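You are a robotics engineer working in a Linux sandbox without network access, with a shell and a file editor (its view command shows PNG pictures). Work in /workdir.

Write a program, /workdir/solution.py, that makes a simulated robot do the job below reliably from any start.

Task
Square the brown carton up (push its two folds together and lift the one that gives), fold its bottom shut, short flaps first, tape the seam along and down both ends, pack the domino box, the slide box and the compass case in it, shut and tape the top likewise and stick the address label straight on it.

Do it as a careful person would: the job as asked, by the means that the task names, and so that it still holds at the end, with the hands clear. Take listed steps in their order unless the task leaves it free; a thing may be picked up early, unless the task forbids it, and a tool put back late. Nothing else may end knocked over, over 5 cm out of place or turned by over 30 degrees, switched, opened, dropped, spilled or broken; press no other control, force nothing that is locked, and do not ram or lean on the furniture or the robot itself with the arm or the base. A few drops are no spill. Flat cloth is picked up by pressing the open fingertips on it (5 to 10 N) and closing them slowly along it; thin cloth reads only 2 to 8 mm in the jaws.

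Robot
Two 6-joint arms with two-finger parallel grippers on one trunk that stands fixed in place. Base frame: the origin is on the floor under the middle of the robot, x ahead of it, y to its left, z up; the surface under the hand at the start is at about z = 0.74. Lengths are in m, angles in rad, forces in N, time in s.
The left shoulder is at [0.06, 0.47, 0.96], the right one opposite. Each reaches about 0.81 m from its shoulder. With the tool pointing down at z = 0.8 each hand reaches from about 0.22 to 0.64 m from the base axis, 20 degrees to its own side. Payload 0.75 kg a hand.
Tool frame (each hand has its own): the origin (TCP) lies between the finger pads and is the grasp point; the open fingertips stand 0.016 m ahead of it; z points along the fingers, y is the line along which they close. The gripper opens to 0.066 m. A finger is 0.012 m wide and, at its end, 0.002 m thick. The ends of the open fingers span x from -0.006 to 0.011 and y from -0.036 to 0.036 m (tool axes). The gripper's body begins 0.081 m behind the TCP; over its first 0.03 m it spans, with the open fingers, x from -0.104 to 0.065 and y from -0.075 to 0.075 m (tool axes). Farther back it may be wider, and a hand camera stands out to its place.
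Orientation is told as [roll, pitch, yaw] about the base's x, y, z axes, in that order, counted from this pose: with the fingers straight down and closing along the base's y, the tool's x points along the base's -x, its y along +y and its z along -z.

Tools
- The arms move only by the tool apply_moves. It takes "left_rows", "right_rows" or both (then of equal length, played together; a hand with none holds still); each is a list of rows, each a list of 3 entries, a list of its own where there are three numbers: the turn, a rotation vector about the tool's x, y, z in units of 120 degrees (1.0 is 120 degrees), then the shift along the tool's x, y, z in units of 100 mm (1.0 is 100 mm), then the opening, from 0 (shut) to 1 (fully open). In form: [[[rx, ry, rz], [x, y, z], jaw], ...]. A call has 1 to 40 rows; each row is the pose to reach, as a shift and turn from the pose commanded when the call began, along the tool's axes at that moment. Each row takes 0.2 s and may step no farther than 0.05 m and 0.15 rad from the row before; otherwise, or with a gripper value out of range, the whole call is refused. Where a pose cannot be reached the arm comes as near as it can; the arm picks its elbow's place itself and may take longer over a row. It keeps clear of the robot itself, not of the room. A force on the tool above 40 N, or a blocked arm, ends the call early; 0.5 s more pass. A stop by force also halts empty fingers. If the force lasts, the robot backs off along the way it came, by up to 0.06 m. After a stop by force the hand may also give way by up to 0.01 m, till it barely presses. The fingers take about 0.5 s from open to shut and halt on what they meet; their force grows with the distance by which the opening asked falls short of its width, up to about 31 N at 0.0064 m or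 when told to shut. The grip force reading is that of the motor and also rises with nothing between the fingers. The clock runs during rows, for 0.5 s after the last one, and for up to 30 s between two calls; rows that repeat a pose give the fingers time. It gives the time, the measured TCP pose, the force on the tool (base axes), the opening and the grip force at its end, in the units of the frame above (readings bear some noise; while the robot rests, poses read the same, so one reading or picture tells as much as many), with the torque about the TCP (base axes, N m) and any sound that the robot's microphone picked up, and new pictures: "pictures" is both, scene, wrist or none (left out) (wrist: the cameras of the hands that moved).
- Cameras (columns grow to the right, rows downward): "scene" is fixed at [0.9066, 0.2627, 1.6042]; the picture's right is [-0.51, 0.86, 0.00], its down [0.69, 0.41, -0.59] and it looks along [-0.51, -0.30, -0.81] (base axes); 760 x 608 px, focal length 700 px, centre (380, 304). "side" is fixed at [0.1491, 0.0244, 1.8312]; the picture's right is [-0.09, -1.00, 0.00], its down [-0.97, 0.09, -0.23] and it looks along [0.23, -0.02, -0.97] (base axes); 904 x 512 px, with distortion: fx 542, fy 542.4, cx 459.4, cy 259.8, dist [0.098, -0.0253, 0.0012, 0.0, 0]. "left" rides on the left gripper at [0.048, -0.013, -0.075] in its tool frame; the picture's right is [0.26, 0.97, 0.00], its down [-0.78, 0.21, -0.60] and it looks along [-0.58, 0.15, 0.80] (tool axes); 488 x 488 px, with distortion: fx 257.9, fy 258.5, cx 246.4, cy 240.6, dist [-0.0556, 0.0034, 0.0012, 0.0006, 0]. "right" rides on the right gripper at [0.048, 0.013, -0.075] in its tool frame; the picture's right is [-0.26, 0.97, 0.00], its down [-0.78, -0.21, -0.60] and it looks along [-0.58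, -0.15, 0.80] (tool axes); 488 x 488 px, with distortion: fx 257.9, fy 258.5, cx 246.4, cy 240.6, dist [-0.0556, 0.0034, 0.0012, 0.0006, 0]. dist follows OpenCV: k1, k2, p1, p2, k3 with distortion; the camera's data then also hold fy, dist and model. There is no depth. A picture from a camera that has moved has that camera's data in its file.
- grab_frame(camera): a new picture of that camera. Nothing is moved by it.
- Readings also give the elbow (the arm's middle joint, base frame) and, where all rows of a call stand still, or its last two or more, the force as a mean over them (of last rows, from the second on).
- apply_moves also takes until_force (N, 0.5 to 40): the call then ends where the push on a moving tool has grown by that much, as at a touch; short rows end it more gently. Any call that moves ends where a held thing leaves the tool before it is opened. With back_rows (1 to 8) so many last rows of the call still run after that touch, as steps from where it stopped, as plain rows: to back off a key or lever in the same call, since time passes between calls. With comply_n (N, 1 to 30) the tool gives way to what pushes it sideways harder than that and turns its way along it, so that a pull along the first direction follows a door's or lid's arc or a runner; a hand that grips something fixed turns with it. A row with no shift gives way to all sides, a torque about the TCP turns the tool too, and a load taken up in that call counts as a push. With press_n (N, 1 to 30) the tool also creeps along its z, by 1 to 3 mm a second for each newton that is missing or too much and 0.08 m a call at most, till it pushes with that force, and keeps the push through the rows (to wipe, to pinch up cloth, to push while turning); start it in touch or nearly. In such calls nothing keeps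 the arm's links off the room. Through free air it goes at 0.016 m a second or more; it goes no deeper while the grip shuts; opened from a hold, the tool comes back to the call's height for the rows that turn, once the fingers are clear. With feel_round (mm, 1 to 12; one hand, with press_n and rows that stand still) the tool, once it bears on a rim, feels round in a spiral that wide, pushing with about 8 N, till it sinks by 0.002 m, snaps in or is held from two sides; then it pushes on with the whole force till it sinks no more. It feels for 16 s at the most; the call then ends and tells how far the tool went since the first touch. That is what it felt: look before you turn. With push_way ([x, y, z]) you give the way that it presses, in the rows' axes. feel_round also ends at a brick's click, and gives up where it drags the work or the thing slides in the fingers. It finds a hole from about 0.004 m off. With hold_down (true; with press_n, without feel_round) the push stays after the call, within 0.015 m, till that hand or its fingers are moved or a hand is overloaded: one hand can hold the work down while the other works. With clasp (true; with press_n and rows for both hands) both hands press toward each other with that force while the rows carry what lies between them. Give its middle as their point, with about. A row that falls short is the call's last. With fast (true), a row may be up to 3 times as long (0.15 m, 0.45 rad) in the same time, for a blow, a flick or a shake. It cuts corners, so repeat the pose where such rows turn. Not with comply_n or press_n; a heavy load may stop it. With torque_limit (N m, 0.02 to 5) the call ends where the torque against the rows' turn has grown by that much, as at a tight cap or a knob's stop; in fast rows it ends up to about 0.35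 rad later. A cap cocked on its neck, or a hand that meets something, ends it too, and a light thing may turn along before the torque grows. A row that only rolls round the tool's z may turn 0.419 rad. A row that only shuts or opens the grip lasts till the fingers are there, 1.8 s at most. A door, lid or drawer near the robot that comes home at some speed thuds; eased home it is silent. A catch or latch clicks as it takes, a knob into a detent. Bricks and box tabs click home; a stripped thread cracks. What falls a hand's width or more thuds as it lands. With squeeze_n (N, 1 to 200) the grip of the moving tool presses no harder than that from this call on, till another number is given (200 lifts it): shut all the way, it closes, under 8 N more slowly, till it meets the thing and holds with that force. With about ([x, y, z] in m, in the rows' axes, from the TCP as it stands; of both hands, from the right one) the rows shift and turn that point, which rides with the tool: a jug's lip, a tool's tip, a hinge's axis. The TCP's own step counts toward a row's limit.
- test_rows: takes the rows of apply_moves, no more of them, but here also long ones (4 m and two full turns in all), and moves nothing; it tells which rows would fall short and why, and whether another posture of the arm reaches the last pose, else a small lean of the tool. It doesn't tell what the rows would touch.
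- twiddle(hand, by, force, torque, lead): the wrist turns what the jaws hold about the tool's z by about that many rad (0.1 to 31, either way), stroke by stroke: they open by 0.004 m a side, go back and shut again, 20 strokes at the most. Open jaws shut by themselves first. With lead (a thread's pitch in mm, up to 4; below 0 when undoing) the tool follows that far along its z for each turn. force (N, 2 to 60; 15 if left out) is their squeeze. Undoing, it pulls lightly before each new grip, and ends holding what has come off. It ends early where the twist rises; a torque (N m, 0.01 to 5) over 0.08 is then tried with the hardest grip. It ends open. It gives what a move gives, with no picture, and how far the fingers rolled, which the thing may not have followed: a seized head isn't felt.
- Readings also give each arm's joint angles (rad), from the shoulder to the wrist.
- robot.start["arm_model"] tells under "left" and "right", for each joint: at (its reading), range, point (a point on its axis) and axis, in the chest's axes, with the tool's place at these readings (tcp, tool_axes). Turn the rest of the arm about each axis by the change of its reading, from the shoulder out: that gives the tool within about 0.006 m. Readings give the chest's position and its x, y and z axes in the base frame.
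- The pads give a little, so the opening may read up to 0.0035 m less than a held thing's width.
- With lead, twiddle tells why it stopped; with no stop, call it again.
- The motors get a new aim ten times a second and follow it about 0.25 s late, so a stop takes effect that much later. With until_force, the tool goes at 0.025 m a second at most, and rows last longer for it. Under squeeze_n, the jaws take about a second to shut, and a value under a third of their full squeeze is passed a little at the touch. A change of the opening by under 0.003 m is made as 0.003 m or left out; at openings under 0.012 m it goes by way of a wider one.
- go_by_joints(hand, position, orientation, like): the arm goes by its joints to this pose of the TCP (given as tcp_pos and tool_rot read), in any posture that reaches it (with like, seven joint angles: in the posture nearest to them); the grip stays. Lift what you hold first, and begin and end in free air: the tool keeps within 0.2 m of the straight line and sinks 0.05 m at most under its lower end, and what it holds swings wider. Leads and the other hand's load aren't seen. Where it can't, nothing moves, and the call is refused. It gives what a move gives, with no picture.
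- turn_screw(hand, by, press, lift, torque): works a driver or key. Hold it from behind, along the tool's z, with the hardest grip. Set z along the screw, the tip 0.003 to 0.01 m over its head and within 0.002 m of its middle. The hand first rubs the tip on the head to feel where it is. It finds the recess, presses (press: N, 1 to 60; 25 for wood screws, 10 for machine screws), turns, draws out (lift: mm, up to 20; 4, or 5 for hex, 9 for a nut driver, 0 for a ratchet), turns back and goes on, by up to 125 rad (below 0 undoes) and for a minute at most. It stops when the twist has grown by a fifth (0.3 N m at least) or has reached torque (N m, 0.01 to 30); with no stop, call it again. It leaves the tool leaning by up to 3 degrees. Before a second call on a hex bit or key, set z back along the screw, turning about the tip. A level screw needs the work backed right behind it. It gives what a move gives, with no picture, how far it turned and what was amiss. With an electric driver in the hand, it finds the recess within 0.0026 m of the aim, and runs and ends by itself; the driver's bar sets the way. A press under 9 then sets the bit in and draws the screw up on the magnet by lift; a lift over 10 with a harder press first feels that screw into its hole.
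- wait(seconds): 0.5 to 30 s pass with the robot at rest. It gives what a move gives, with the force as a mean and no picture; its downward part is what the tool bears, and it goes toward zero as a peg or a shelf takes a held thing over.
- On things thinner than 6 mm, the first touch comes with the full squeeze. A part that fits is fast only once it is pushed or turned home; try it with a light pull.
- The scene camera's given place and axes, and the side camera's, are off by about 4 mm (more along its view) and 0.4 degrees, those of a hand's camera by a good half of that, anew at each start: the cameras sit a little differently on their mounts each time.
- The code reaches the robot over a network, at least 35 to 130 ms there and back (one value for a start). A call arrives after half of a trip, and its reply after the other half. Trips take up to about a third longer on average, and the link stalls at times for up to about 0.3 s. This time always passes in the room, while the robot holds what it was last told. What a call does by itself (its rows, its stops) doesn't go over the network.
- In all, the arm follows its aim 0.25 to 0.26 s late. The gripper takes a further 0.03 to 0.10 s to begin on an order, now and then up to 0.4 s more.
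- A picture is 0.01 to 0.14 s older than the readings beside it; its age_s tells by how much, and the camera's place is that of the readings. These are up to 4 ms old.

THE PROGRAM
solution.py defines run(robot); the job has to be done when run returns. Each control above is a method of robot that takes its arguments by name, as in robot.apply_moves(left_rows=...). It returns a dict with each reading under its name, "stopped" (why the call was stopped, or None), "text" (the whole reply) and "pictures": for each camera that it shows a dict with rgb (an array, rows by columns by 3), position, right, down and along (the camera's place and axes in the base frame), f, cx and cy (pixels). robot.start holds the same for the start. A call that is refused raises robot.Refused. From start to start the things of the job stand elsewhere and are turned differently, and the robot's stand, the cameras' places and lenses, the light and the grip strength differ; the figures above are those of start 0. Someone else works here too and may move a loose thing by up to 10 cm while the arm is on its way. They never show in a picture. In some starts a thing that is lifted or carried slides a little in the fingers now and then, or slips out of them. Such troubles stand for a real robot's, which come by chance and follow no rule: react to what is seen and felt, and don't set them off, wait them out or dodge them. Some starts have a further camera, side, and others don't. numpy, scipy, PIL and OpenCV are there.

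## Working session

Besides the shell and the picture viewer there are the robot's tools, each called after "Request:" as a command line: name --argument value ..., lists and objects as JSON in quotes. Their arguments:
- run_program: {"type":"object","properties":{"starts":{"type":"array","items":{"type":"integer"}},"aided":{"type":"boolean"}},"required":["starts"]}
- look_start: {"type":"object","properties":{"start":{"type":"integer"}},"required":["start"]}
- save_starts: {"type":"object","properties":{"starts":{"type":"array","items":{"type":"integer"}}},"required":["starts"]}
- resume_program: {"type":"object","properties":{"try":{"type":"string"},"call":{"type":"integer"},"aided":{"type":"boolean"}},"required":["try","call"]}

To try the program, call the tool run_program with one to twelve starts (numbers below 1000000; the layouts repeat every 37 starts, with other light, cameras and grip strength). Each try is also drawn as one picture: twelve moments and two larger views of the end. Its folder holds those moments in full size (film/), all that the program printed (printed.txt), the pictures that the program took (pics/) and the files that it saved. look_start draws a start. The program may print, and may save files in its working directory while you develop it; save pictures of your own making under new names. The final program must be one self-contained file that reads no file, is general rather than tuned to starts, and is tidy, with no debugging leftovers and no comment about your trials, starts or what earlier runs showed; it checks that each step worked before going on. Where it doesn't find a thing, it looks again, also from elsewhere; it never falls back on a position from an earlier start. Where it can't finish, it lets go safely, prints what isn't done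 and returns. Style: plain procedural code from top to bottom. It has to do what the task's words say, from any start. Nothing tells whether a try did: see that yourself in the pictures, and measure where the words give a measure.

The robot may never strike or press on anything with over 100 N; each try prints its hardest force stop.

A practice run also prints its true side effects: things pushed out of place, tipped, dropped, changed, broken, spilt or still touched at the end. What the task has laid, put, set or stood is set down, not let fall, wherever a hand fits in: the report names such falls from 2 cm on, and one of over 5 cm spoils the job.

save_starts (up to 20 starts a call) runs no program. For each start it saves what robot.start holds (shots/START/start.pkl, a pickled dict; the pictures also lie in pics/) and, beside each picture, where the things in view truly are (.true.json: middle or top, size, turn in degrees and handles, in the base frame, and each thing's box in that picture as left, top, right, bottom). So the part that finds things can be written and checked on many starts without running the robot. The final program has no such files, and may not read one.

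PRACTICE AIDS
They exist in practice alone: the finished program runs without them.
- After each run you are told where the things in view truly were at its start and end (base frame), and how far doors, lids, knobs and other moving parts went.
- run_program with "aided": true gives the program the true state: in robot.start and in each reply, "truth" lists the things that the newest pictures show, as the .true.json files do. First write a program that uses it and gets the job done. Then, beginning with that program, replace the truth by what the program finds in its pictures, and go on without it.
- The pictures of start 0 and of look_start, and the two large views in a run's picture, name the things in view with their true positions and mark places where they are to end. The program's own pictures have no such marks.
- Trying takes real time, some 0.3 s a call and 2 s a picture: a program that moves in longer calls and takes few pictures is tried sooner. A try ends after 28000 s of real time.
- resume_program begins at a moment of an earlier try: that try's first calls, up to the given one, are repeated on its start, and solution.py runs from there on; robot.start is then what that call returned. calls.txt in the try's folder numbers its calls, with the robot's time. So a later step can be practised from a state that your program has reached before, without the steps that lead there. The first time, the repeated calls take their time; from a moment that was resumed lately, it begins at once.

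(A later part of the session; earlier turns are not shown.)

```bash
cd /workdir/dev; cat p2_see.py p2t_things.py
```

```text
# ----------------------------------------------------------------- cameras

FIXED_PRIOR = np.r_[[0.005] * 3, np.radians([0.4] * 3)]
TABLE_COLOUR, CARD_COLOUR = np.array([119, 100, 84]), np.array([188, 150, 104])


def view(name, picture):
    """A picture with what is needed to place its camera."""
    axes = np.column_stack([picture['right'], picture['down'], picture['along']])
    u, _, vt = np.linalg.svd(axes)
    v = {'name': name, 'rgb': np.asarray(picture['rgb'], np.float32) * S['gain'].get(name, 1), 'told': pose(picture['position'], u @ vt),
         'f': np.array([picture['f'], picture.get('fy', picture['f'])]),
         'c': np.array([picture['cx'], picture['cy']]), 'dist': np.array(picture.get('dist', np.zeros(5)), float),
         'q': {hand: joints(hand) for hand in HANDS}, 'width': {hand: width(hand) for hand in HANDS}}
    if name in HANDS:
        v['told'] = inv(read_pose(name, LINK['last'])) @ v['told']
    v['T'] = camera_pose(v, S['cal'][name])
    return v


def camera_pose(v, cal):
    if v['name'] in HANDS:
        return fk(v['name'], v['q'][v['name']], cal) @ v['told'] @ small(cal[12:])
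    return v['told'] @ small(cal)


def look(*names):
    return [view(name, call('grab_frame', camera=name)['pictures'][name]) for name in names]


def fixed_cameras():
    return [name for name in ('side', 'scene') if name in S['cal']]


def project(v, points, T=None):
    T = v['T'] if T is None else T
    p = (np.asarray(points, float) - T[:3, 3]) @ T[:3, :3]
    z = np.maximum(p[..., 2], 1e-4)
    x, y = p[..., 0] / z, p[..., 1] / z
    k1, k2, p1, p2, k3 = v['dist']
    r = np.minimum(x * x + y * y, 3.0)
    g = 1 + r * (k1 + r * (k2 + r * k3))
    return np.stack([x * g + 2 * p1 * x * y + p2 * (r + 2 * x * x),
                     y * g + p1 * (r + 2 * y * y) + 2 * p2 * x * y], -1) * v['f'] + v['c']


def inside(v, pixels, border=0):
    rows, cols = v['rgb'].shape[:2]
    return np.all((pixels >= border) & (pixels <= [cols - 1 - border, rows - 1 - border]), -1)


def rays(v, pixels):
    K = np.array([[v['f'][0], 0, v['c'][0]], [0, v['f'][1], v['c'][1]], [0, 0, 1]])
    xy = cv2.undistortPoints(np.asarray(pixels, float).reshape(-1, 1, 2), K, v['dist'])[:, 0]
    return np.c_[xy, np.ones(len(xy))] @ v['T'][:3, :3].T


def on_level(v, pixels, z):
    d = rays(v, pixels)
    return v['T'][:3, 3] + d * ((z - v['T'][2, 3]) / d[:, 2:])


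def sample(image, pixels):
    """Image values at fractional pixels."""
    flat = pixels.reshape(-1, 2)[:, ::-1].T
    if image.ndim == 2:
        return map_coordinates(image, flat, order=1, mode='nearest').reshape(pixels.shape[:-1])
    return np.stack([sample(image[..., k], pixels) for k in range(image.shape[2])], -1)


def hsv(rgb):
    rgb = np.asarray(rgb, np.float32)
    out = cv2.cvtColor(rgb.reshape(-1, 1, 3) / 255, cv2.COLOR_RGB2HSV).reshape(rgb.shape)
    return out[..., 0], out[..., 1], out[..., 2]


def balance(views, points, colour, rank=50):
    """Set a camera's colour balance so that these points, at that rank of yellowness, have the given colour."""
    seen = []
    for v in views:
        pixels = project(v, points)
        seen.append(sample(v['rgb'], pixels[inside(v, pixels, 2) & ~behind_arms(v, points, 0.015)]))
    seen = np.vstack(seen) + 1
    seen = seen[(seen[:, 0] > 1.03 * seen[:, 1]) & (seen[:, 1] > seen[:, 2])]
    if len(seen) < 20:
        return
    seen = seen[np.argsort(seen[:, 1] / seen[:, 2])][len(seen) * (rank - 20) // 100:len(seen) * (rank + 20) // 100]
    gain = (colour / (np.median(seen / seen[:, 1:2], 0) * np.median(seen[:, 1]))).astype(np.float32)
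    S['gain'][views[0]['name']] = S['gain'].get(views[0]['name'], 1) * gain
    for v in views:
        v['rgb'] = v['rgb'] * gain
        v.pop('soft', None)


def is_card(rgb):
    r, g, b = np.moveaxis(np.log(rgb + 1), -1, 0)
    return (r - g > 0.11) & (r - g < 0.36) & (g - b > 0.26) & (g - b < 0.62) & (g > 3.8)


def is_robot(rgb):
    _, s, v = hsv(rgb)
    return (v < 0.17) | ((s < 0.14) & (v < 0.5))


def arm_balls(hand, q, opening):
    """An arm and its hand as balls: centres and radii. The fingers' balls come first."""
    F = chain(hand, q)
    parts = [[x, side * (opening / 2 + y), z, r] for side in (-1, 1) for x, y, z, r in (
        (0.002, 0.002, 0.011, 0.006), (0.002, 0.005, 0, 0.010), (0.002, 0.008, -0.014, 0.014),
        (0.002, 0.012, -0.031, 0.019), (-0.012, 0.016, -0.052, 0.017), (0.014, 0.016, -0.052, 0.017),
        (0, 0.016, -0.07, 0.02))]
    parts += [[x, y, -0.089, 0.018] for x in (-0.017, 0.017) for y in (-0.062, -0.035, 0, 0.035, 0.062)]
    parts += [[0.054, 0.013 * SIGN[hand], -0.081, 0.013], [-0.084, 0, -0.117, 0.029], [-0.045, 0, -0.12, 0.018],
              [0, 0, -0.12, 0.032], [0, 0, -0.155, 0.036], [0, 0, -0.195, 0.04]]
    parts = np.array(parts)
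    fore = apply(F[2], [[0, 0, z] for z in np.arange(0, 0.28, 0.034)])
    upper = apply(F[1], [[0, 0, z] for z in np.arange(0, 0.31, 0.05)])
    return np.vstack([apply(F[5], parts[:, :3]), fore, upper]), np.r_[parts[:, 3], [0.038] * 9, [0.045] * 7]


def behind_arms(v, points, slack=0.004):
    """Which points the arms hide from a camera."""
    eye = v['T'][:3, 3]
    d = points - eye
    far = np.linalg.norm(d, axis=1)
    hidden = np.zeros(len(points), bool)
    for hand in HANDS:
        centres, radii = arm_balls(hand, v['q'][hand], v['width'][hand])
        if hand == v['name']:
            centres, radii = centres[:14], radii[:14] - slack
        along = (d / far[:, None]) @ (centres - eye).T
        off = np.sum((centres - eye) ** 2, 1) - along ** 2
        hidden |= np.any((along > 0) & (along < far[:, None]) & (off < (radii + slack) ** 2), 1)
    return hidden


def hits(eye, points, poses, halves):
    """For the ray to each point and each block: at what share of the way it enters (inf if never)."""
    R = poses[:, :3, :3]
    o = np.einsum('bi,bij->bj', eye - poses[:, :3, 3], R)
    d = np.einsum('ni,bij->nbj', points - eye, R) + 1e-12
    a, b = (-halves - o) / d, (halves - o) / d
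    enter, leave = np.minimum(a, b).max(2), np.maximum(a, b).min(2)
    return np.where((enter < leave) & (enter > 0), enter, np.inf)


def block_corners(poses, halves):
    signs = np.array([[i, j, k] for i in (-1, 1) for j in (-1, 1) for k in (-1, 1)])
    return np.array([apply(T, signs * half) for T, half in zip(poses, halves)])


def level_map(v, image, centre, reach, z, cell):
    """An image resampled on a level plane; zero where the camera doesn't see it."""
    ticks = np.arange(-round(reach / cell), round(reach / cell) + 1) * cell
    points = np.stack(np.broadcast_arrays(centre[0] + ticks[None], centre[1] + ticks[:, None], z), -1)
    pixels = project(v, points).astype(np.float32)
    return cv2.remap(image.astype(np.float32), pixels[..., 0], pixels[..., 1], cv2.INTER_LINEAR)


def colour_votes(v, colour):
    """Per pixel: 1 for the colour, -1 for another, 0 where the robot is."""
    rgb = cv2.GaussianBlur(v['rgb'], (0, 0), 1.0)
    votes = np.where(colour(rgb), 1.0, -1.0)
    arms = np.zeros(votes.shape, np.uint8)
    for hand in HANDS:
        centres, radii = arm_balls(hand, v['q'][hand], v['width'][hand])
        depths = (centres - v['T'][:3, 3]) @ v['T'][:3, 2]
        for pixel, radius, depth in zip(project(v, centres), radii, depths):
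            if depth > 0.02 and np.abs(pixel).max() < 3000:
                cv2.circle(arms, tuple(pixel.astype(int).tolist()), int((radius + 0.012) / depth * v['f'][0]), 1, -1)
    _, s, value = hsv(rgb)
    votes[(arms > 0) & ((s < 0.22) | (value < 0.3)) & ((votes < 0) | is_robot(rgb))] = 0
    return votes


def search(layers, centre, reach, yaws, cell=0.004):
    """Best place on the table for a shape: x, y, yaw, match. A layer is a view, its votes and solids about the shape's foot."""
    half = int(1.5 * max(np.abs(solid).max() for *_, solids in layers for solid in solids) / cell) + 10
    levels = [TABLE + np.mean([solid[:, 2].mean() for solid in solids]) for *_, solids in layers]
    maps = [level_map(v, votes, centre, reach + half * cell, z, cell) for (v, votes, _), z in zip(layers, levels)]
    best = (0, 0, 0, -np.inf)
    for yaw in yaws:
        score = 0
        for (v, _, solids), z, seen in zip(layers, levels, maps):
            eye, mask = v['T'][:3, 3], np.zeros((2 * half + 1,) * 2, np.uint8)
            for solid in solids:
                d = apply(planar(*centre[:2], yaw), solid) - eye
                flat = (eye + d * (z - eye[2]) / np.minimum(d[:, 2:], -0.01))[:, :2] - centre[:2]
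                hull = cv2.convexHull(np.round((flat / cell + half) * 8).astype(np.int32))
                cv2.fillConvexPoly(mask, hull, 1, shift=3)
            halo = cv2.dilate(mask, np.ones((9, 9), np.uint8)) - mask
            template = mask / max(1, mask.sum()) - 0.6 * halo / max(1, halo.sum())
            score = score + cv2.matchTemplate(seen, template.astype(np.float32), cv2.TM_CCORR) / (1.6 * len(layers))
        row, col = np.unravel_index(np.argmax(score), score.shape)
        if score[row, col] > best[3]:
            middle = (len(score) - 1) / 2
            best = (centre[0] + (col - middle) * cell, centre[1] + (row - middle) * cell, yaw, score[row, col])
    return best


def find_edges(v, points, outward, along, colour, window):
    """Near each projected edge point, the step out of the colour: pixel, normal, found, could be seen."""
    if 'soft' not in v:
        v['soft'] = cv2.GaussianBlur(v['rgb'].astype(np.float32), (0, 0), 0.8)
    pixels = project(v, points)
    t = project(v, points + 1e-3 * along) - pixels
    n = t[:, ::-1] * [1, -1] / (np.linalg.norm(t, axis=1)[:, None] + 1e-9)
    n *= np.where(np.sum(n * (project(v, points + 1e-3 * outward) - pixels), 1) < 0, -1, 1)[:, None]
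    offsets = np.arange(-2 * window - 6, 2 * window + 7) / 2
    line = pixels[:, None] + offsets[:, None] * n[:, None]
    profile = sample(v['soft'], line)
    own, robot, shown = colour(profile), is_robot(profile), inside(v, line, 1)
    a, b = profile[:, 4:-8], profile[:, 8:-4]
    step = np.linalg.norm(a - b, axis=2) / (np.linalg.norm(a + b, axis=2) / 2 + 60)
    valid = own[:, :-12] & shown[:, :-12] & shown[:, 12:] & ~(robot[:, 12:] & (window > 5))
    score = step * valid * np.where(own[:, 12:], 0.7 if colour is is_card else 0.15, 1) * np.exp(-0.5 * (offsets[6:-6] / window) ** 2)
    k = np.clip(score.argmax(1), 1, score.shape[1] - 2)
    low, top, high = (step[np.arange(len(k)), k + i] for i in (-1, 0, 1))
    found = (score[np.arange(len(k)), k] > 0.035) & (top >= 0.97 * low) & (top >= 0.97 * high)
    fine = np.clip((high - low) / (2 * np.maximum(2 * top - low - high, 1e-6)), -1, 1)
    middle = len(offsets) // 2
    return pixels + (offsets[6:-6][k] + fine / 2)[:, None] * n, n, found, shown[:, middle] & ~robot[:, middle - 6]


def refine(views, model, outline, x, sigma, windows, cameras=None):
    """Fit the numbers x of a model to edges. Gives x, its spread and each view's share of edges found.

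    model(x) gives the poses of its bodies, outline(poses, view, window) the edge points to look for.
    """
    x, start, free = np.array(x, float), np.array(x, float), np.flatnonzero(sigma)
    sigma = np.asarray(sigma, float)[free]
    cameras = cameras or (lambda _: [v['T'] for v in views])
    for window in windows:
        poses, matches = model(x), []
        for v, T in zip(views, cameras(x)):
            v['T'] = T
            body, local, outward, along, colour = outline(poses, v, window)
            points, outward, along = (np.einsum('nij,nj->ni', poses[body, :3, :3], a) for a in (local, outward, along))
            pixels, n, found, shown = find_edges(v, points + poses[body, :3, 3], outward, along, colour, window)
            matches.append((body[found], np.c_[local, np.ones(len(local))][found], pixels[found], n[found], shown.sum()))

        def misses(x):
            poses = model(x)
            return [np.sum((project(v, np.einsum('nij,nj->ni', poses[body, :3], local), T) - pixels) * n, 1)
                    for v, T, (body, local, pixels, n, _) in zip(views, cameras(x), matches)]

        r = np.concatenate(misses(x))
        J = np.column_stack([(np.concatenate(misses(x + 1e-5 * np.eye(len(x))[j])) - r) / 1e-5 for j in free]) * sigma
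        now, change = (x - start)[free] / sigma, np.zeros(len(free))
        for scale in np.geomspace(window, max(0.7, window / 6), 8):
            w = 0.5 / (1 + ((r + J @ change) / scale) ** 2) ** 2 / max(1.0, scale)
            H = J.T @ (w[:, None] * J) + np.eye(len(free))
            change = -np.linalg.solve(H, J.T @ (w * r) + now)
        x[free] += change * sigma
    spread = np.zeros(len(x))
    spread[free] = np.sqrt(np.diag(np.linalg.inv(H))) * sigma
    counts = np.array([[np.sum(np.abs(r) < 1.5), match[4]] for r, match in zip(misses(x), matches)])
    for v, T in zip(views, cameras(x)):
        v['T'] = T
    return x, spread, counts


def face_edges(poses, halves, v, faces, spacing):
    """Points along the rims of faces (block, axis, side) that the camera sees, and whether a block lies beyond."""
    body, local, outward, along = [], [], [], []
    for b, axis, side in faces:
        for k in range(3):
            if k != axis:
                m = 3 - k - axis
                count = max(2, int(2 * halves[b, m] / spacing))
                for s in (-1, 1):
                    p = np.zeros((count, 3))
                    p[:, axis], p[:, k] = side * halves[b, axis], s * halves[b, k]
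                    p[:, m] = np.linspace(-1, 1, count) * (halves[b, m] - 0.005)
                    body += [b] * count
                    local.append(p)
                    outward += [s * np.eye(3)[k]] * count
                    along += [np.eye(3)[m]] * count
    body, local, outward, along = np.array(body), np.vstack(local), np.array(outward), np.array(along)
    eye = v['T'][:3, 3]
    points, inner, outer = (np.einsum('nij,nj->ni', poses[body, :3, :3], local + d * outward) + poses[body, :3, 3]
                            for d in (0, -0.003, 0.007))
    keep = inside(v, project(v, points), 2) & ((points - eye) @ v['T'][:3, 2] > 0.02) & ~behind_arms(v, points)
    keep &= (hits(eye, inner, poses, halves).min(1) > 0.995) & (hits(eye, points, poses, halves * 0.98).min(1) > 0.98)
    beyond = hits(eye, outer, poses, halves)
    return body[keep], local[keep], outward[keep], along[keep], beyond[keep]


# -------------------------------------------------------------- the carton

LENGTH, BREADTH, HEIGHT, CARD, FLAP = 0.2205, 0.150, 0.096, 0.0035, 0.0755
# The carton's x runs along its long walls, its z toward its bottom. The walls are front (-y), right,
# back and left. Its shape is the angle of its corners, then the inward angles of the four bottom
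# flaps and the four top flaps.
FLAT = np.r_[np.radians(2), np.zeros(8)]
ON_FRONT = np.column_stack([X, Z, -Y])
PLATES = np.array([[LENGTH / 2, HEIGHT / 2, CARD / 2], [BREADTH / 2, HEIGHT / 2 - CARD, CARD / 2]] * 2
                  + [[LENGTH / 2 - 0.003, FLAP / 2, CARD / 2], [BREADTH / 2 - 0.003, FLAP / 2, CARD / 2]] * 4)


def plates(T, shape):
    """Poses of the four walls and eight flaps; each has its z outward and its y toward the bottom."""
    slant = np.array([np.cos(shape[0]), np.sin(shape[0]), 0])
    runs = [X, slant, -X, -slant]
    middles = [-slant * BREADTH / 2, X * LENGTH / 2, slant * BREADTH / 2, -X * LENGTH / 2]
    out = []
    for run, middle in zip(runs, middles):
        normal = np.array([run[1], -run[0], 0])
        out.append(T @ pose(middle + normal * CARD / 2, np.column_stack([run, Z, normal])))
    for k, angle in enumerate(shape[1:]):
        end = 1 if k < 4 else -1
        hinge = pose([0, end * PLATES[k % 4, 1], 0], turn([-end * angle, 0, 0]))
        out.append(out[k % 4] @ hinge @ pose([0, end * FLAP / 2, 0]))
    return np.array(out)


def carton_outline(poses, v, window):
    """Edges of the carton to look for: at first only its outline, later also the clear edges within."""
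    eye = v['T'][:3, 3]
    facing = np.einsum('bi,bi->b', eye - poses[:, :3, 3], poses[:, :3, 2])
    facing /= np.linalg.norm(eye - poses[:, :3, 3], axis=1)
    faces = [(b, 2, np.sign(f)) for b, f in enumerate(facing) if abs(f) > 0.12]
    body, local, outward, along, beyond = face_edges(poses, PLATES, v, faces, 0.012)
    keep = np.isinf(beyond.min(1))
    if window <= 5:
        other = poses[beyond.argmin(1), :3, 2]
        hinged = np.where(body < 4, outward[:, 0] == 0, outward[:, 1] * np.where(body < 8, 1, -1) < 0)
        creased = np.abs(np.sum(other * poses[body, :3, 2], 1)) < 0.8
        keep |= creased | ((body >= 4) & ~hinged)
    return body[keep], local[keep], outward[keep], along[keep], is_card


def lying(x, y, yaw, corner):
    """The carton's pose when it lies on its front wall, with its middle over x, y."""
    return planar(x, y, yaw, TABLE + CARD + BREADTH / 2 * np.sin(corner)) @ pose(R=ON_FRONT)


def find_flat_carton(views):
    """x, y and yaw of the flat carton, with its short top panel toward the robot's left."""
    solids = block_corners(plates(lying(0, 0, 0, FLAT[0]), FLAT), PLATES) - TABLE * Z
    for v in views:
        balance([v], lattice((0.25, 0.65), (-0.5, 0.45), TABLE, 40), TABLE_COLOUR, 30)
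    layers = [(v, colour_votes(v, is_card), solids) for v in views]
    x, y, yaw, _ = search(layers, np.array([0.42, 0.0]), 0.26, np.radians(np.arange(-170, -10, 5)), 0.006)
    return search(layers, np.array([x, y]), 0.02, yaw + np.radians(np.arange(-4, 5)))


def calibrate(groups, places, windows):
    """Fit arms and cameras to groups of pictures, each of the flat carton at one place."""
    names = list(S['cal'])
    priors = [ARM_PRIOR if name in HANDS else FIXED_PRIOR for name in names]
    cuts = np.cumsum([len(prior) for prior in priors])
    views = [v for group in groups for v in group]
    for k, group in enumerate(groups):
        for v in group:
            v['group'] = k

    def model(x):
        return np.vstack([plates(lying(*place, FLAT[0]), FLAT) for place in x[cuts[-1]:].reshape(-1, 3)])

    def outline(poses, v, window):
        body, *rest = carton_outline(poses[12 * v['group']:12 * v['group'] + 12], v, window)
        return body + 12 * v['group'], *rest

    def cameras(x):
        cal = dict(zip(names, np.split(x, cuts)))
        return [camera_pose(v, cal[v['name']]) for v in views]

    start = np.r_[np.zeros(cuts[-1]), np.ravel(places)]
    x, spread, counts = refine(views, model, outline, start, np.r_[np.concatenate(priors), [0.02, 0.02, 0.05] * len(groups)],
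                               windows, cameras)
    S['cal'] = dict(zip(names, np.split(x, cuts)))
    return x[cuts[-1]:].reshape(-1, 3), spread, counts



# -------------------------------------------------------- the other things

def tinted(low, high, least):
    """Test for a range of hues (degrees) with some saturation."""
    def colour(rgb):
        h, s, v = hsv(rgb)
        return ((h - low) % 360 < high - low) & (s > least) & (v > 0.12)
    return colour


def is_white(rgb):
    _, s, v = hsv(rgb)
    return (s < 0.17) & (v > 0.6)


def is_slate(rgb):
    return (rgb[..., 2] > 0.93 * rgb[..., 0]) & (rgb[..., 2] > 0.9 * rgb[..., 1]) & (hsv(rgb)[2] < 0.55)


def is_table(rgb):
    r, g, b = np.moveaxis(np.log(rgb + 1), -1, 0)
    return (r - g > 0.09) & (r - g < 0.3) & (g - b > 0.07) & (g - b < 0.3)


def cuboid(middle, half, rounding=0.0):
    """Corners of a block whose edges may be rounded."""
    ways = np.array([unit(np.array(w) + 1e-9) for w in np.ndindex(3, 3, 3) if max(w) == 2]) if rounding else np.zeros((1, 3))
    signs = np.array(list(np.ndindex(2, 2, 2))) * 2 - 1
    return (middle + signs[:, None] * (np.subtract(half, rounding) + rounding * ways)).reshape(-1, 3)


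def drum(x, y, radius, low, high):
    return np.array([[x + radius * np.cos(a), y + radius * np.sin(a), z] for a in np.radians(np.arange(0, 360, 10)) for z in (low, high)])


def printed(colour):
    return lambda rgb: colour(rgb) | is_white(rgb)


BOXES = {'domino box': (np.array([0.0625, 0.026, 0.018]), tinted(85, 165, 0.35)),
         'slide box': (np.array([0.05, 0.0275, 0.018]), tinted(41, 70, 0.45)),
         'compass case': (np.array([0.035, 0.028, 0.015]), tinted(335, 374, 0.3))}
is_blue, is_tape = tinted(195, 240, 0.3), tinted(18, 44, 0.58)
LABEL = np.array([0.031, 0.0475, 0.0001])

# Each thing: the height of its origin over the table, its coloured solids, and the blocks to keep off.
# The gun's x runs from its handle to its roller, the label's y into its feeder.
KINDS = {name: (half[2], [(cuboid(0, half), colour)], [(np.eye(4), half)]) for name, (half, colour) in BOXES.items()}
KINDS['tape gun'] = (0.029, [(drum(0.036, 0.0085, 0.054, -0.024, 0.024), is_tape), (drum(0.036, 0.0085, 0.036, 0, 0.025), is_blue),
                             (cuboid([-0.093, -0.017, 0], [0.06, 0.011, 0.016], 0.006), is_blue)],
                     [(pose([0.036, 0.0085, 0], rot(Z, a)), np.array([0.054, 0.0224, 0.029])) for a in (0, 45, 90, 135)]
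                     + [(pose([-0.085, -0.017, -0.006]), np.array([0.07, 0.012, 0.023])),
                        (pose([0.115, -0.035, 0]), np.array([0.04, 0.028, 0.029]))])
KINDS['label'] = (0.075, [(cuboid(0, LABEL), is_white), (cuboid([0, 0.037, -0.0375], [0.06, 0.055, 0.0365]), is_slate)],
                  [(pose([0, 0.035, -0.0375]), np.array([0.06, 0.059, 0.0375])), (np.eye(4), LABEL)])


def enters(eye, points, hull):
    """Whether the rays to the points go through a convex solid on their way."""
    start, slope = hull.equations[:, :3] @ eye + hull.equations[:, 3], (points - eye) @ hull.equations[:, :3].T
    share = -start / np.where(np.abs(slope) < 1e-12, 1e-12, slope)
    return np.where(slope < 0, share, 0).max(1) < np.where(slope >= 0, share, 0.985).min(1).clip(max=0.985)


def silhouette(parts):
    """The outline function of a body that is made of convex solids."""
    hulls = [ConvexHull(corners) for corners, _ in parts]

    def outline(poses, v, window):
        eye, found = apply(inv(poses[0]), v['T'][:3, 3]), []
        for k, hull in enumerate(hulls):
            facing = hull.equations[:, :3] @ eye + hull.equations[:, 3] > 0
            for face, side in zip(*np.nonzero(facing[:, None] & ~facing[hull.neighbors])):
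                a, b = hull.points[np.delete(hull.simplices[face], side)]
                count = int(np.linalg.norm(b - a) / max(0.002, 3 * np.linalg.norm(a - eye) / v['f'][0]) + 0.6)
                out = unit(np.cross(b - a, a - eye))
                out *= np.sign(out @ (a - hull.points.mean(0)))
                found += [np.r_[k, a + (i + 0.5) / count * (b - a), out, unit(b - a)] for i in range(count)]
        kind, local, outward, along = np.split(np.reshape(found, (-1, 10)), [1, 4, 7], 1)
        points = apply(poses[0], local)
        keep = inside(v, project(v, points), 2) & ((points - v['T'][:3, 3]) @ v['T'][:3, 2] > 0.01) & ~behind_arms(v, points)
        for k, hull in enumerate(hulls):
            keep &= (kind[:, 0] == k) | ~enters(eye, local, hull)
        if 'carton' in S['things']:
            keep &= hits(v['T'][:3, 3], points, *S['things']['carton']).min(1) > 1

        def colour(rgb):
            return np.choose(kind[keep].astype(int), [test(rgb) for _, test in parts])

        return np.zeros(keep.sum(), int), local[keep], outward[keep], along[keep], colour

    return outline


def note_thing(name, T):
    S['place'][name] = T
    S['things'][name] = ([T @ P for P, _ in KINDS[name][2]], [half for _, half in KINDS[name][2]])


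def fit_thing(name, views, centre, reach):
    """Look for a thing within reach of a place on the table; gives its pose, or None."""
    height, parts, _ = KINDS[name]
    layers = [(v, colour_votes(v, colour), [corners + height * Z for corners, own in parts if own is colour])
              for v in views for colour in dict.fromkeys(colour for _, colour in parts)]
    yaws = np.radians(np.arange(0, 180 if name in BOXES else 360, 12))
    x, y, yaw, _ = search(layers, centre, reach, yaws, 0.006)
    x, y, yaw, _ = search(layers, np.array([x, y]), 0.015, yaw + np.radians(np.arange(-12, 13, 3)), 0.003)
    return sharpen(name, views, planar(x, y, yaw, TABLE + height))


def sharpen(name, views, T):
    """Fit a thing on the table to its edges; gives its pose, or None if they aren't there."""
    parts = KINDS[name][1]
    place, spread, counts = refine(views, lambda x: planar(*x, T[2, 3])[None], silhouette(parts[:1] if name == 'label' else parts),
                                   [*T[:2, 3], yaw_of(T)], [0.01, 0.01, 0.15], [10, 5, 4, 3])
    report_thing(name, views, place, spread, counts)  # DEV
    found, shown = counts.T
    if spread[:2].max() < 0.002 and np.any((found > 20) & (found > 0.45 * shown)):
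        return planar(*place, T[2, 3])
```

```bash
cd /workdir/dev; cat p4_start.py p5_carton.py p6_room.py
```

```text
# ----------------------------------------------------------- getting ready

def begin(robot):
    LINK.update(robot=robot, last=robot.start)
    for name, picture in robot.start['pictures'].items():
        if name not in LINK.get('without', ()):  # DEV
            S['cal'][name] = np.zeros(18 if name in HANDS else 6)
    for hand in HANDS:
        S['mount'][hand] = view(hand, robot.start['pictures'][hand])['told']
        S['jaw'][hand] = 1.0
        resync(hand)
    S['things']['board'] = ([pose([0.74, 0, 0.84], rot(Y, 30))], [np.array([0.07, 0.4, 0.2])])
    S['things']['unknown'] = ([pose([0.5, 0, TABLE])], [np.array([0.3, 0.7, 0.08])])


def survey_postures(hand, target, count):
    """Postures that show the target to the hand's camera and differ as much as can be."""
    rng, blocks, other, found = np.random.default_rng(1), obstacles(), other_arm(hand), []
    for _ in range(20000):
        eye = target + rng.uniform([-0.2, -0.22, 0.17], [0.12, 0.22, 0.36])
        T = camera_on(hand, eye, target + rng.uniform(-0.05, 0.05, 3) * [1, 1, 0], rng.normal(size=3))
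        found += [q for q in postures(hand, T) if margin(q) > 0.2 and q[4] > 0.35 and abs(q[3]) < 1.7
                  and clearance(hand, q, blocks, 1, other) > 0.025]
        if len(found) >= 150:
            break
    check(len(found) > count, 'the %s camera can not be brought to the carton' % hand)
    spaced = np.array(found) / np.std(found, 0)
    chosen = [0]
    while len(chosen) < count:
        chosen.append(cdist(spaced, spaced[chosen]).min(1).argmax())
    return sorted((found[k] for k in chosen), key=lambda q: q[5] + q[3])


def sight_flat_carton():
    """The fixed cameras' pictures of the flat carton, its place, and points on its face."""
    fixed = look(*fixed_cameras())
    *place, match = find_flat_carton(fixed)
    if match < 0.3:
        watch(np.array([0.42, 0, TABLE]), distance=0.42)
        *place, match = find_flat_carton(fixed + look(*HANDS))
        park()
    log('flat', np.array(place), match)  # DEV
    check(match > 0.15, 'the flat carton is not to be seen')
    face = apply(planar(*place), lattice((-0.14, 0.14), (-0.08, 0.08), 0.008))
    for v in fixed:
        balance([v], face, CARD_COLOUR)
    return fixed, np.array(place), face


def learn_arms():
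    """Find the flat carton and calibrate both arms and all cameras on it."""
    park()
    fixed, place, _ = sight_flat_carton()
    groups, places, todo = [fixed], [place], list(HANDS)
    while todo:
        own = []
        for q in survey_postures(todo[0], np.r_[places[-1][:2], TABLE], 11):
            travel(todo[0], q)
            own += look(todo[0])
        park(todo[0])
        fixed, place, face = sight_flat_carton()
        if np.all(np.abs(place - places[-1]) < [0.009, 0.009, 0.04]):
            balance(own, face, CARD_COLOUR)
            groups[-1] += own
            todo.pop(0)
        else:
            check(len(groups) < 4, 'the carton does not stay in place')
            groups.append(fixed)
            places.append(place)
    places, spread, counts = calibrate(groups, places, [40, 30, 20, 10, 5, 3, 3])
    log(places, ' '.join('%d/%d' % tuple(c) for c in counts), *[np.r_[np.degrees(S['cal'][h][:6]), S['cal'][h][6:9] * 1000].round(1) for h in HANDS], sep='\n')  # DEV
    check(counts[:, 0].sum() > 0.5 * counts[:, 1].sum(), 'the cameras do not agree about the carton')
    note_carton(lying(*places[-1], FLAT[0]), FLAT)
    note_offset(places[-1])  # DEV


def map_table(views):
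    """Outline of the part of the table that is seen, as the planes of its sides."""
    cell, middle = 0.01, np.array([0.45, 0.0])
    seen = sum(level_map(v, colour_votes(v, is_table), middle, 0.7, TABLE, cell) for v in views) > 0.5
    seen[:, :int((0.2 - middle[0] + 0.7) / cell)] = False
    cells = np.argwhere(cv2.morphologyEx(seen.astype(np.uint8), cv2.MORPH_OPEN, np.ones((4, 4))))[:, ::-1] * cell - 0.7 + middle
    feet = np.vstack([block_corners(*S['things'][name]).reshape(-1, 3)[:, :2] for name in KINDS])
    within = np.all((cells > feet.min(0) - 0.15) & (cells < feet.max(0) + 0.15), 1)
    S['table'] = ConvexHull(np.vstack([cells[within], feet])).equations


def find_things():
    views = look(*fixed_cameras(), *HANDS)
    for name in KINDS:
        side = -1 if name in ('tape gun', 'compass case') else 1
        find_thing(name, views, [(np.array([0.42, s * 0.3]), 0.28) for s in (side, -side)])
    del S['things']['unknown']
    map_table(views)
    keep('things', pack_views(views))  # DEV


def find_thing(name, views, regions):
    """Look for a thing in these regions (middle, reach); failing that, again from elsewhere."""
    for attempt in range(3):
        for middle, reach in regions:
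            T = fit_thing(name, views, middle, reach)
            if T is not None:
                if name in BOXES and name in S['place'] and T[:3, 0] @ S['place'][name][:3, 0] < 0:
                    T = T @ pose(R=rot(Z, 180))
                note_thing(name, T)
                return T
        check(attempt < 2, 'the %s is not to be seen' % name)
        middle = regions[0][0]
        hand = hand_for(middle)
        park(hand) if attempt else watch(np.r_[middle, TABLE], [hand], 0.3)
        views, regions = look(*fixed_cameras(), hand), [(middle, reach + 0.08) for middle, reach in regions]


def hand_for(point):
    return HANDS[int(point[1] < 0)]


def glance():
    """Note things that have been moved."""
    views = look(*fixed_cameras())
    for name, T in list(S['place'].items()):
        seen = fit_thing(name, views, T[:2, 3], 0.13)
        if seen is not None and gap(seen, T)[0] > 0.012:
            note_thing(name, seen)


def approach(hand, name, plan, jaw):
    """Go to the start of a planned path to a thing and look at it; plan anew where it has been moved."""
    for _ in range(4):
        before = S['place'][name]
        mark, q, path = plan(before)
        check(mark > 0, 'the %s hand has no room to take the %s' % (hand, name))
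        travel(hand, q[0], jaw, 0.012)
        views = look(*fixed_cameras(), hand)
        now = find_thing(name, views, [(before[:2, 3], 0.13)])
        distance, angle = gap(before, now)
        if distance < 0.012 and angle < 0.12:
            close = sharpen(name, views[-1:], now)
            note_thing(name, now if close is None else close)
            return [S['place'][name] @ inv(before) @ T for T in path]
    raise Failed('the %s does not stay in place' % name)


# ------------------------------------------------------ finding the carton

def note_carton(T, shape=None):
    S['carton'] = T
    if shape is not None:
        S['shape'] = np.array(shape, float)
    S['things']['carton'] = (plates(T, S['shape']), PLATES)


def on_table(T, lift=0.0, shape=None):
    lowest = block_corners(plates(T, S['shape'] if shape is None else shape), PLATES)[..., 2].min()
    return shifted(T, (TABLE + lift - lowest) * Z)


def fit_carton(views, T, shape, doubt, reach=0.0):
    """Fit the carton's pose, and its shape within the doubt (degrees) about each angle; with a reach, search for it first."""
    if reach:
        solids = block_corners(plates(T, shape), PLATES) - np.r_[T[:2, 3], TABLE]
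        layers = [(v, colour_votes(v, is_card), solids) for v in views if v['name'] not in HANDS]
        x, y, yaw, _ = search(layers, T[:2, 3], reach, np.radians(np.arange(-44, 45, 4)), 0.005)
        T = pose([x, y, T[2, 3]], turn(yaw * Z) @ T[:3, :3])

    def placed(x):
        return pose(T[:3, 3] + x[:3], turn(x[3:6]) @ T[:3, :3])

    sigma = np.r_[0.01, 0.01, 0.001, 0.004, 0.004, 0.06, np.radians(doubt)]
    x, spread, counts = refine(views, lambda x: plates(placed(x), x[6:]), carton_outline, np.r_[np.zeros(6), shape], sigma,
                               [16, 12, 8, 5, 3, 3])
    report_carton(views, placed(x), x[6:], spread, counts)  # DEV
    return counts[:, 0].sum() / (counts[:, 1].sum() + 20), placed(x), x[6:]


def see_carton(doubt=(2,) + (4,) * 8, guesses=(), least=0.45):
    """Look at the carton from where the hands are and note how it is. Gives the share of its edges that were found."""
    views = look(*fixed_cameras(), *HANDS)
    best = fit_carton(views, S['carton'], S['shape'], doubt)
    for T, shape in [(S['carton'], S['shape']), *guesses]:
        if best[0] < 0.6:
            best = max(best, fit_carton(views, T, shape, doubt, 0.13), key=lambda fit: fit[0])
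    keep('fit', pack_views(views))  # DEV
    if best[0] > least:
        note_carton(*best[1:])
    return best[0]


def find_carton(doubt=(6,) + (6,) * 8, guesses=()):
    """Stand back and look at the carton from both sides."""
    for distance in (0.36, 0.45):
        watch(S['carton'][:3, 3], distance=distance)
        if see_carton(doubt, guesses) > 0.45:
            return
    raise Failed('the carton is not as it should be')


def meet_carton(prepare, doubt=(2,) + (4,) * 8):
    """Let the hands go to the carton and look at it; begin anew where it has been moved. Gives the hands' paths."""
    for _ in range(4):
        before = S['carton']
        paths = prepare()
        if see_carton(doubt) < 0.3:
            find_carton()
            continue
        distance, angle = gap(before, S['carton'])
        if distance < 0.012 and angle < 0.08:
            change = S['carton'] @ inv(before)
            change = planar(*(S['carton'] - planar(0, 0, yaw_of(change)) @ before)[:2, 3], yaw_of(change), 0)
            return [[change @ T for T in path] for path in paths]
    raise Failed('the carton does not stay in place')


def deck():
    """Frame on the middle of the carton's upper opening: x across it away from the robot, y along it to the left."""
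    T = S['carton']
    return pose(T[:3, 3] + (HEIGHT / 2 + CARD / 2) * Z, frame(Z, T[:3, 0] * np.sign(T[:3, 0] @ [-0.5, 1, 0])))


def upper_flaps():
    """Plate numbers of the upper flaps: near, far, right and left."""
    normals = plates(S['carton'], S['shape'])[:4, :3, 2] @ deck()[:3, :2]
    return (4 if S['carton'][2, 2] > 0 else 8) + np.c_[normals.argmin(0), normals.argmax(0)].ravel()


def set_flaps(flaps, angles):
    shape = S['shape'].copy()
    shape[np.array(flaps) - 3] = np.radians(angles)
    note_carton(S['carton'], shape)


def around(*touched):
    """The obstacles without these plates of the carton."""
    poses, halves = obstacles(['carton'])
    return tuple(np.concatenate([a, np.delete(b, touched, 0)]) for a, b in zip((poses, halves), S['things']['carton']))


# ------------------------------------------------------------- making room

SITE, STAND = np.array([0.362, -0.015]), np.array([0.35, -0.025])
ALONG, TURNED = np.radians(90), np.radians(157)
FOLD = (LENGTH + BREADTH) / 2
GUN_GRASP = pose([-0.058, -0.017, -0.008], DOWN @ rot(Z, 180))
# Where each box goes in the carton: across it, along it, the height of its foot and its tilt in degrees.
STOWAGE = {'domino box': (0.003, -0.033, 0.762, -8), 'slide box': (0.015, 0.033, 0.762, 8), 'compass case': (0.02, 0, 0.788, 0)}


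def gun_grasps(gun):
    """Ways to the gun's handle, and on along the arc on which it swings down against the hand."""
    paths = []
    for yaw in (0, -5, 5, -10, 10):
        T = gun @ pose(GUN_GRASP[:3, 3], rot(Z, yaw) @ GUN_GRASP[:3, :3])
        arc = [shifted(T, 0.2 * np.sin(a) * Z + 0.2 * (1 - np.cos(a)) * T[:3, 0]) for a in np.radians([0, 15, 30, 45, 58])]
        paths.append([shifted(T, 0.08 * Z)] + arc)
    return paths


def plan_gun(gun, count=6):
    blocks = obstacles(['tape gun', 'table'])
    options = [choose('right', [path[:count]], blocks, 0.8) for path in gun_grasps(gun)]
    return max(options, key=lambda option: min(option[0], 0.1))


def box_grasp(name, along, lean):
    """Tool pose in a box's frame, with the fingers down its long sides."""
    return tip([along, 0, BOXES[name][0][2] - 0.014], rot(Y, -lean) @ DOWN)


def plan_packing(name, T):
    options = [(plan_box(name, T, [box_grasp(name, 0.043 - STOWAGE[name][0], lean)]), lean) for lean in (28, 22, 34)]
    return max(options, key=lambda option: min(option[0][0], 0.15))[0]


def plan_box(name, T, grasps):
    blocks = obstacles([name])
    paths = [[shifted(T @ pose(R=rot(Z, half)) @ G, d * Z) for d in (0.06, 0)] for G in grasps for half in (0, 180)]
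    return choose(hand_for(T[:3, 3]), paths, blocks, 1)


def handy(name, T):
    """Whether a thing can be taken from this place while the carton stands at its site."""
    if name == 'tape gun':
        S['things']['site'] = ([planar(*SITE, TURNED)], [np.array([0.12, 0.085, 0.2])])
        mark = plan_gun(T)[0]
    else:
        S['things']['site'] = ([planar(*SITE, ALONG)], [np.array([0.125, 0.09, 0.18])])
        mark = plan_packing(name, T)[0]
    del S['things']['site']
    return mark > 0.06


def balls_over(T, half, radius):
    """Balls that cover the footprint of a block."""
    spans = [np.linspace(-h, h, int(h / radius) + 2) for h in half[:2]]
    points = apply(T, np.stack(np.meshgrid(*spans, [0]), -1).reshape(-1, 3))
    return np.c_[points[:, :2], np.full((len(points), 2), [TABLE + 0.015, radius])]


def thing_balls(name, T, radius):
    return np.vstack([balls_over(T @ P, half, radius) for P, half in KINDS[name][2]])


def room_of(name, T, zone):
    """Distance of a thing in some pose from a zone that is given as balls."""
    blocks = np.array([T @ P for P, _ in KINDS[name][2]]), np.array([half for _, half in KINDS[name][2]])
    return distances(zone[:, :3], zone[:, 3], blocks).min()


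def site_zone():
    return np.vstack([[*SITE, TABLE + 0.025, 0.156], balls_over(planar(*STAND, ALONG), [0.13, 0.078], 0.012)])


def free_place(name, zone, ignore=()):
    """The nearest pose on the table for a thing, outside the zone and clear of the other things."""
    now = S['place'][name]
    others = [thing_balls(n, T, 0.008 if name == 'tape gun' else 0.02) for n, T in S['place'].items() if n not in (name, *ignore)]
    zone = np.vstack([zone, *others])
    places = [(x, y) for x in np.arange(0.27, 0.6, 0.015) for y in np.arange(0.12, 0.6, 0.015) * np.sign(now[1, 3])]
    for x, y in sorted(places, key=lambda p: np.hypot(*(p - now[:2, 3]))):
        for yaw in (0,) if name == 'tape gun' else (0, 0.5, -0.5, 1, -1, 1.5):
            T = planar(x, y, yaw_of(now) + yaw, now[2, 3])
            foot = thing_balls(name, T, 0.05)[:, :2]
            if np.max(foot @ S['table'][:, :2].T + S['table'][:, 2]) < 0 and room_of(name, T, zone) > 0.006 and handy(name, T):
                return T
    raise Failed('there is no free place for the %s' % name)


def take_box(name, plan):
    """Grasp a box and lift it; gives the hand and its grasp."""
    for _ in range(4):
        hand, half = hand_for(S['place'][name][:3, 3]), BOXES[name][0]
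        above, T = approach(hand, name, plan, 1)
        for goal, step in ((shifted(T, 0.022 * Z), 0.015), (T, 0.008)):
            move(**{hand: goal}, step=step)
            settle(**{hand: goal}, tries=2)
        grip(**{hand: 0}, rest=5)
        if holds(hand, 2 * half[1]) and move(**{hand: above}, step=0.012) and holds(hand, 2 * half[1]):
            G = inv(S['place'].pop(name)) @ T
            del S['things'][name]
            S['load'][hand] = np.c_[apply(inv(G), np.outer(np.linspace(-1, 1, 5), X * (half[0] - 0.02))), [0.033] * 5]
            return hand, G
        grip(**{hand: 1})
        move(**{hand: above})
    raise Failed('the %s can not be grasped' % name)


def holds(hand, size):
    return abs(width(hand) - size + 0.0015) < 0.007


def shift_box(name, goal):
    hand, half = hand_for(goal[:3, 3]), BOXES[name][0]
    grasps = [box_grasp(name, along * (half[0] - 0.018), lean) for along in (0, 1, -1) for lean in (0, 20, 40, -20)]

    def plan(T):
        options = [(plan_box(name, T, [G]), plan_box(name, goal, [G])[0], G) for G in grasps]
        return max(options, key=lambda o: min(o[0][0], o[1], 0.25) - abs(o[2][0, 3]))[0]

    hand, G = take_box(name, plan)
    paths = [[shifted(goal @ pose(R=rot(Z, a)) @ G, d * Z) for d in (0.06, 0.001)] for a in (0, 180)]
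    note_thing(name, goal)
    mark, q, (above, T) = choose(hand, paths, obstacles([name]), 0.85, first=-1)
    travel(hand, q[0], None, 0.012, [name])
    del S['load'][hand]
    move(**{hand: T}, step=0.01)
    settle(**{hand: T}, tries=1)
    grip(**{hand: 1})
    move(**{hand: above}, step=0.015)
    find_thing(name, look(*fixed_cameras(), hand), [(goal[:2, 3], 0.05), (goal[:2, 3], 0.3)])


def shift_gun(goal):
    """Slide the gun over the table by its handle."""
    above, T = approach('right', 'tape gun', lambda gun: plan_gun(gun, 2), 0.8)
    move(right=T, step=0.015)
    settle(right=T)
    grip(right=0, rest=5)
    check(holds('right', 0.022), 'the tape gun can not be grasped')
    end = min((goal @ pose(GUN_GRASP[:3, 3], rot(Z, yaw) @ GUN_GRASP[:3, :3]) for yaw in range(-20, 21, 5)),
              key=lambda E: gap(E, goal @ GUN_GRASP)[1] + (10 if follow('right', [E]) is None else 0))
    move(right=end, step=0.01)
    grip(right=0.8)
    move(right=shifted(end, 0.08 * Z), step=0.02)
    find_thing('tape gun', look(*fixed_cameras(), 'right'), [(goal[:2, 3], 0.1)])


def flat_place():
    return planar(*S['carton'][:2, 3], yaw_of(S['carton']))


def flat_zone(start, goal):
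    """Balls over all the room that sliding and squaring the flat carton takes."""
    balls = [balls_over(between(start, goal, t), [FOLD - 0.008, HEIGHT / 2 + FLAP - 0.008], 0.012) for t in (0.3, 0.65, 1)]
    balls.append(balls_over(goal @ pose([slide_of(goal) - BREADTH / 2, 0, 0]), [LENGTH / 2, HEIGHT / 2 + FLAP - 0.008], 0.012))
    for hand, T in zip(HANDS, at_folds(goal, 0.008, 0)):
        q = min(postures(hand, T), key=lambda q: -q[4])
        centres, radii = arm_balls(hand, q, 0.066 * (hand == 'right'))
        balls.append(np.c_[centres, radii + 0.002])
    return np.vstack(balls)


def choose_flat_site():
    """Where to square the carton with the least to be moved out of the way, and the zone to be clear."""
    start, options = flat_place(), []
    for x, y, yaw in [(x, y, yaw) for x, yaw in ((0.458, -90), (0.47, -90), (0.455, -82), (0.44, -82)) for y in np.arange(-0.08, 0.1, 0.01)]:
        goal = planar(x, y, np.radians(yaw))
        zone = flat_zone(start, goal)
        rooms = {name: room_of(name, T, zone) for name, T in S['place'].items()}
        cost = sum({'label': 9, 'tape gun': 2}.get(name, 1) for name, room in rooms.items() if room < 0)
        cost += 300 * max(0, 0.008 - rooms['label']) + 5 * abs(y - 0.04) + 5 * abs(x - 0.458) + 0.02 * abs(yaw + 90)
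        options.append((cost, goal, zone))
    return min(options, key=lambda option: option[0])[1:]


def clear_zone(zone, keep_off=np.zeros((0, 4))):
    """Move the boxes and the gun out of a zone, and to where they are easily taken."""
    def astray(name):
        return name in S['place'] and (room_of(name, S['place'][name], zone) < 0 or not handy(name, S['place'][name]))

    gun = S['place'].get('tape gun')
    goal = free_place('tape gun', np.vstack([zone, keep_off]), ['compass case']) if astray('tape gun') else None
    if goal is not None:
        zone = np.vstack([zone] + [thing_balls('tape gun', between(gun, goal, t), 0.012) for t in (0.5, 1)])
    for name in ('compass case', 'slide box', 'domino box'):
        if astray(name):
            shift_box(name, free_place(name, np.vstack([zone, keep_off])))
    if goal is not None:
        S.setdefault('home', gun)
        shift_gun(goal)


def make_room():
    S['flat site'], zone = choose_flat_site()
    log('site', S['flat site'][:2, 3], np.degrees(yaw_of(S['flat site'])))  # DEV
    clear_zone(np.vstack([zone, site_zone()]), balls_over(flat_place(), [FOLD, HEIGHT / 2 + FLAP], 0.012))
```

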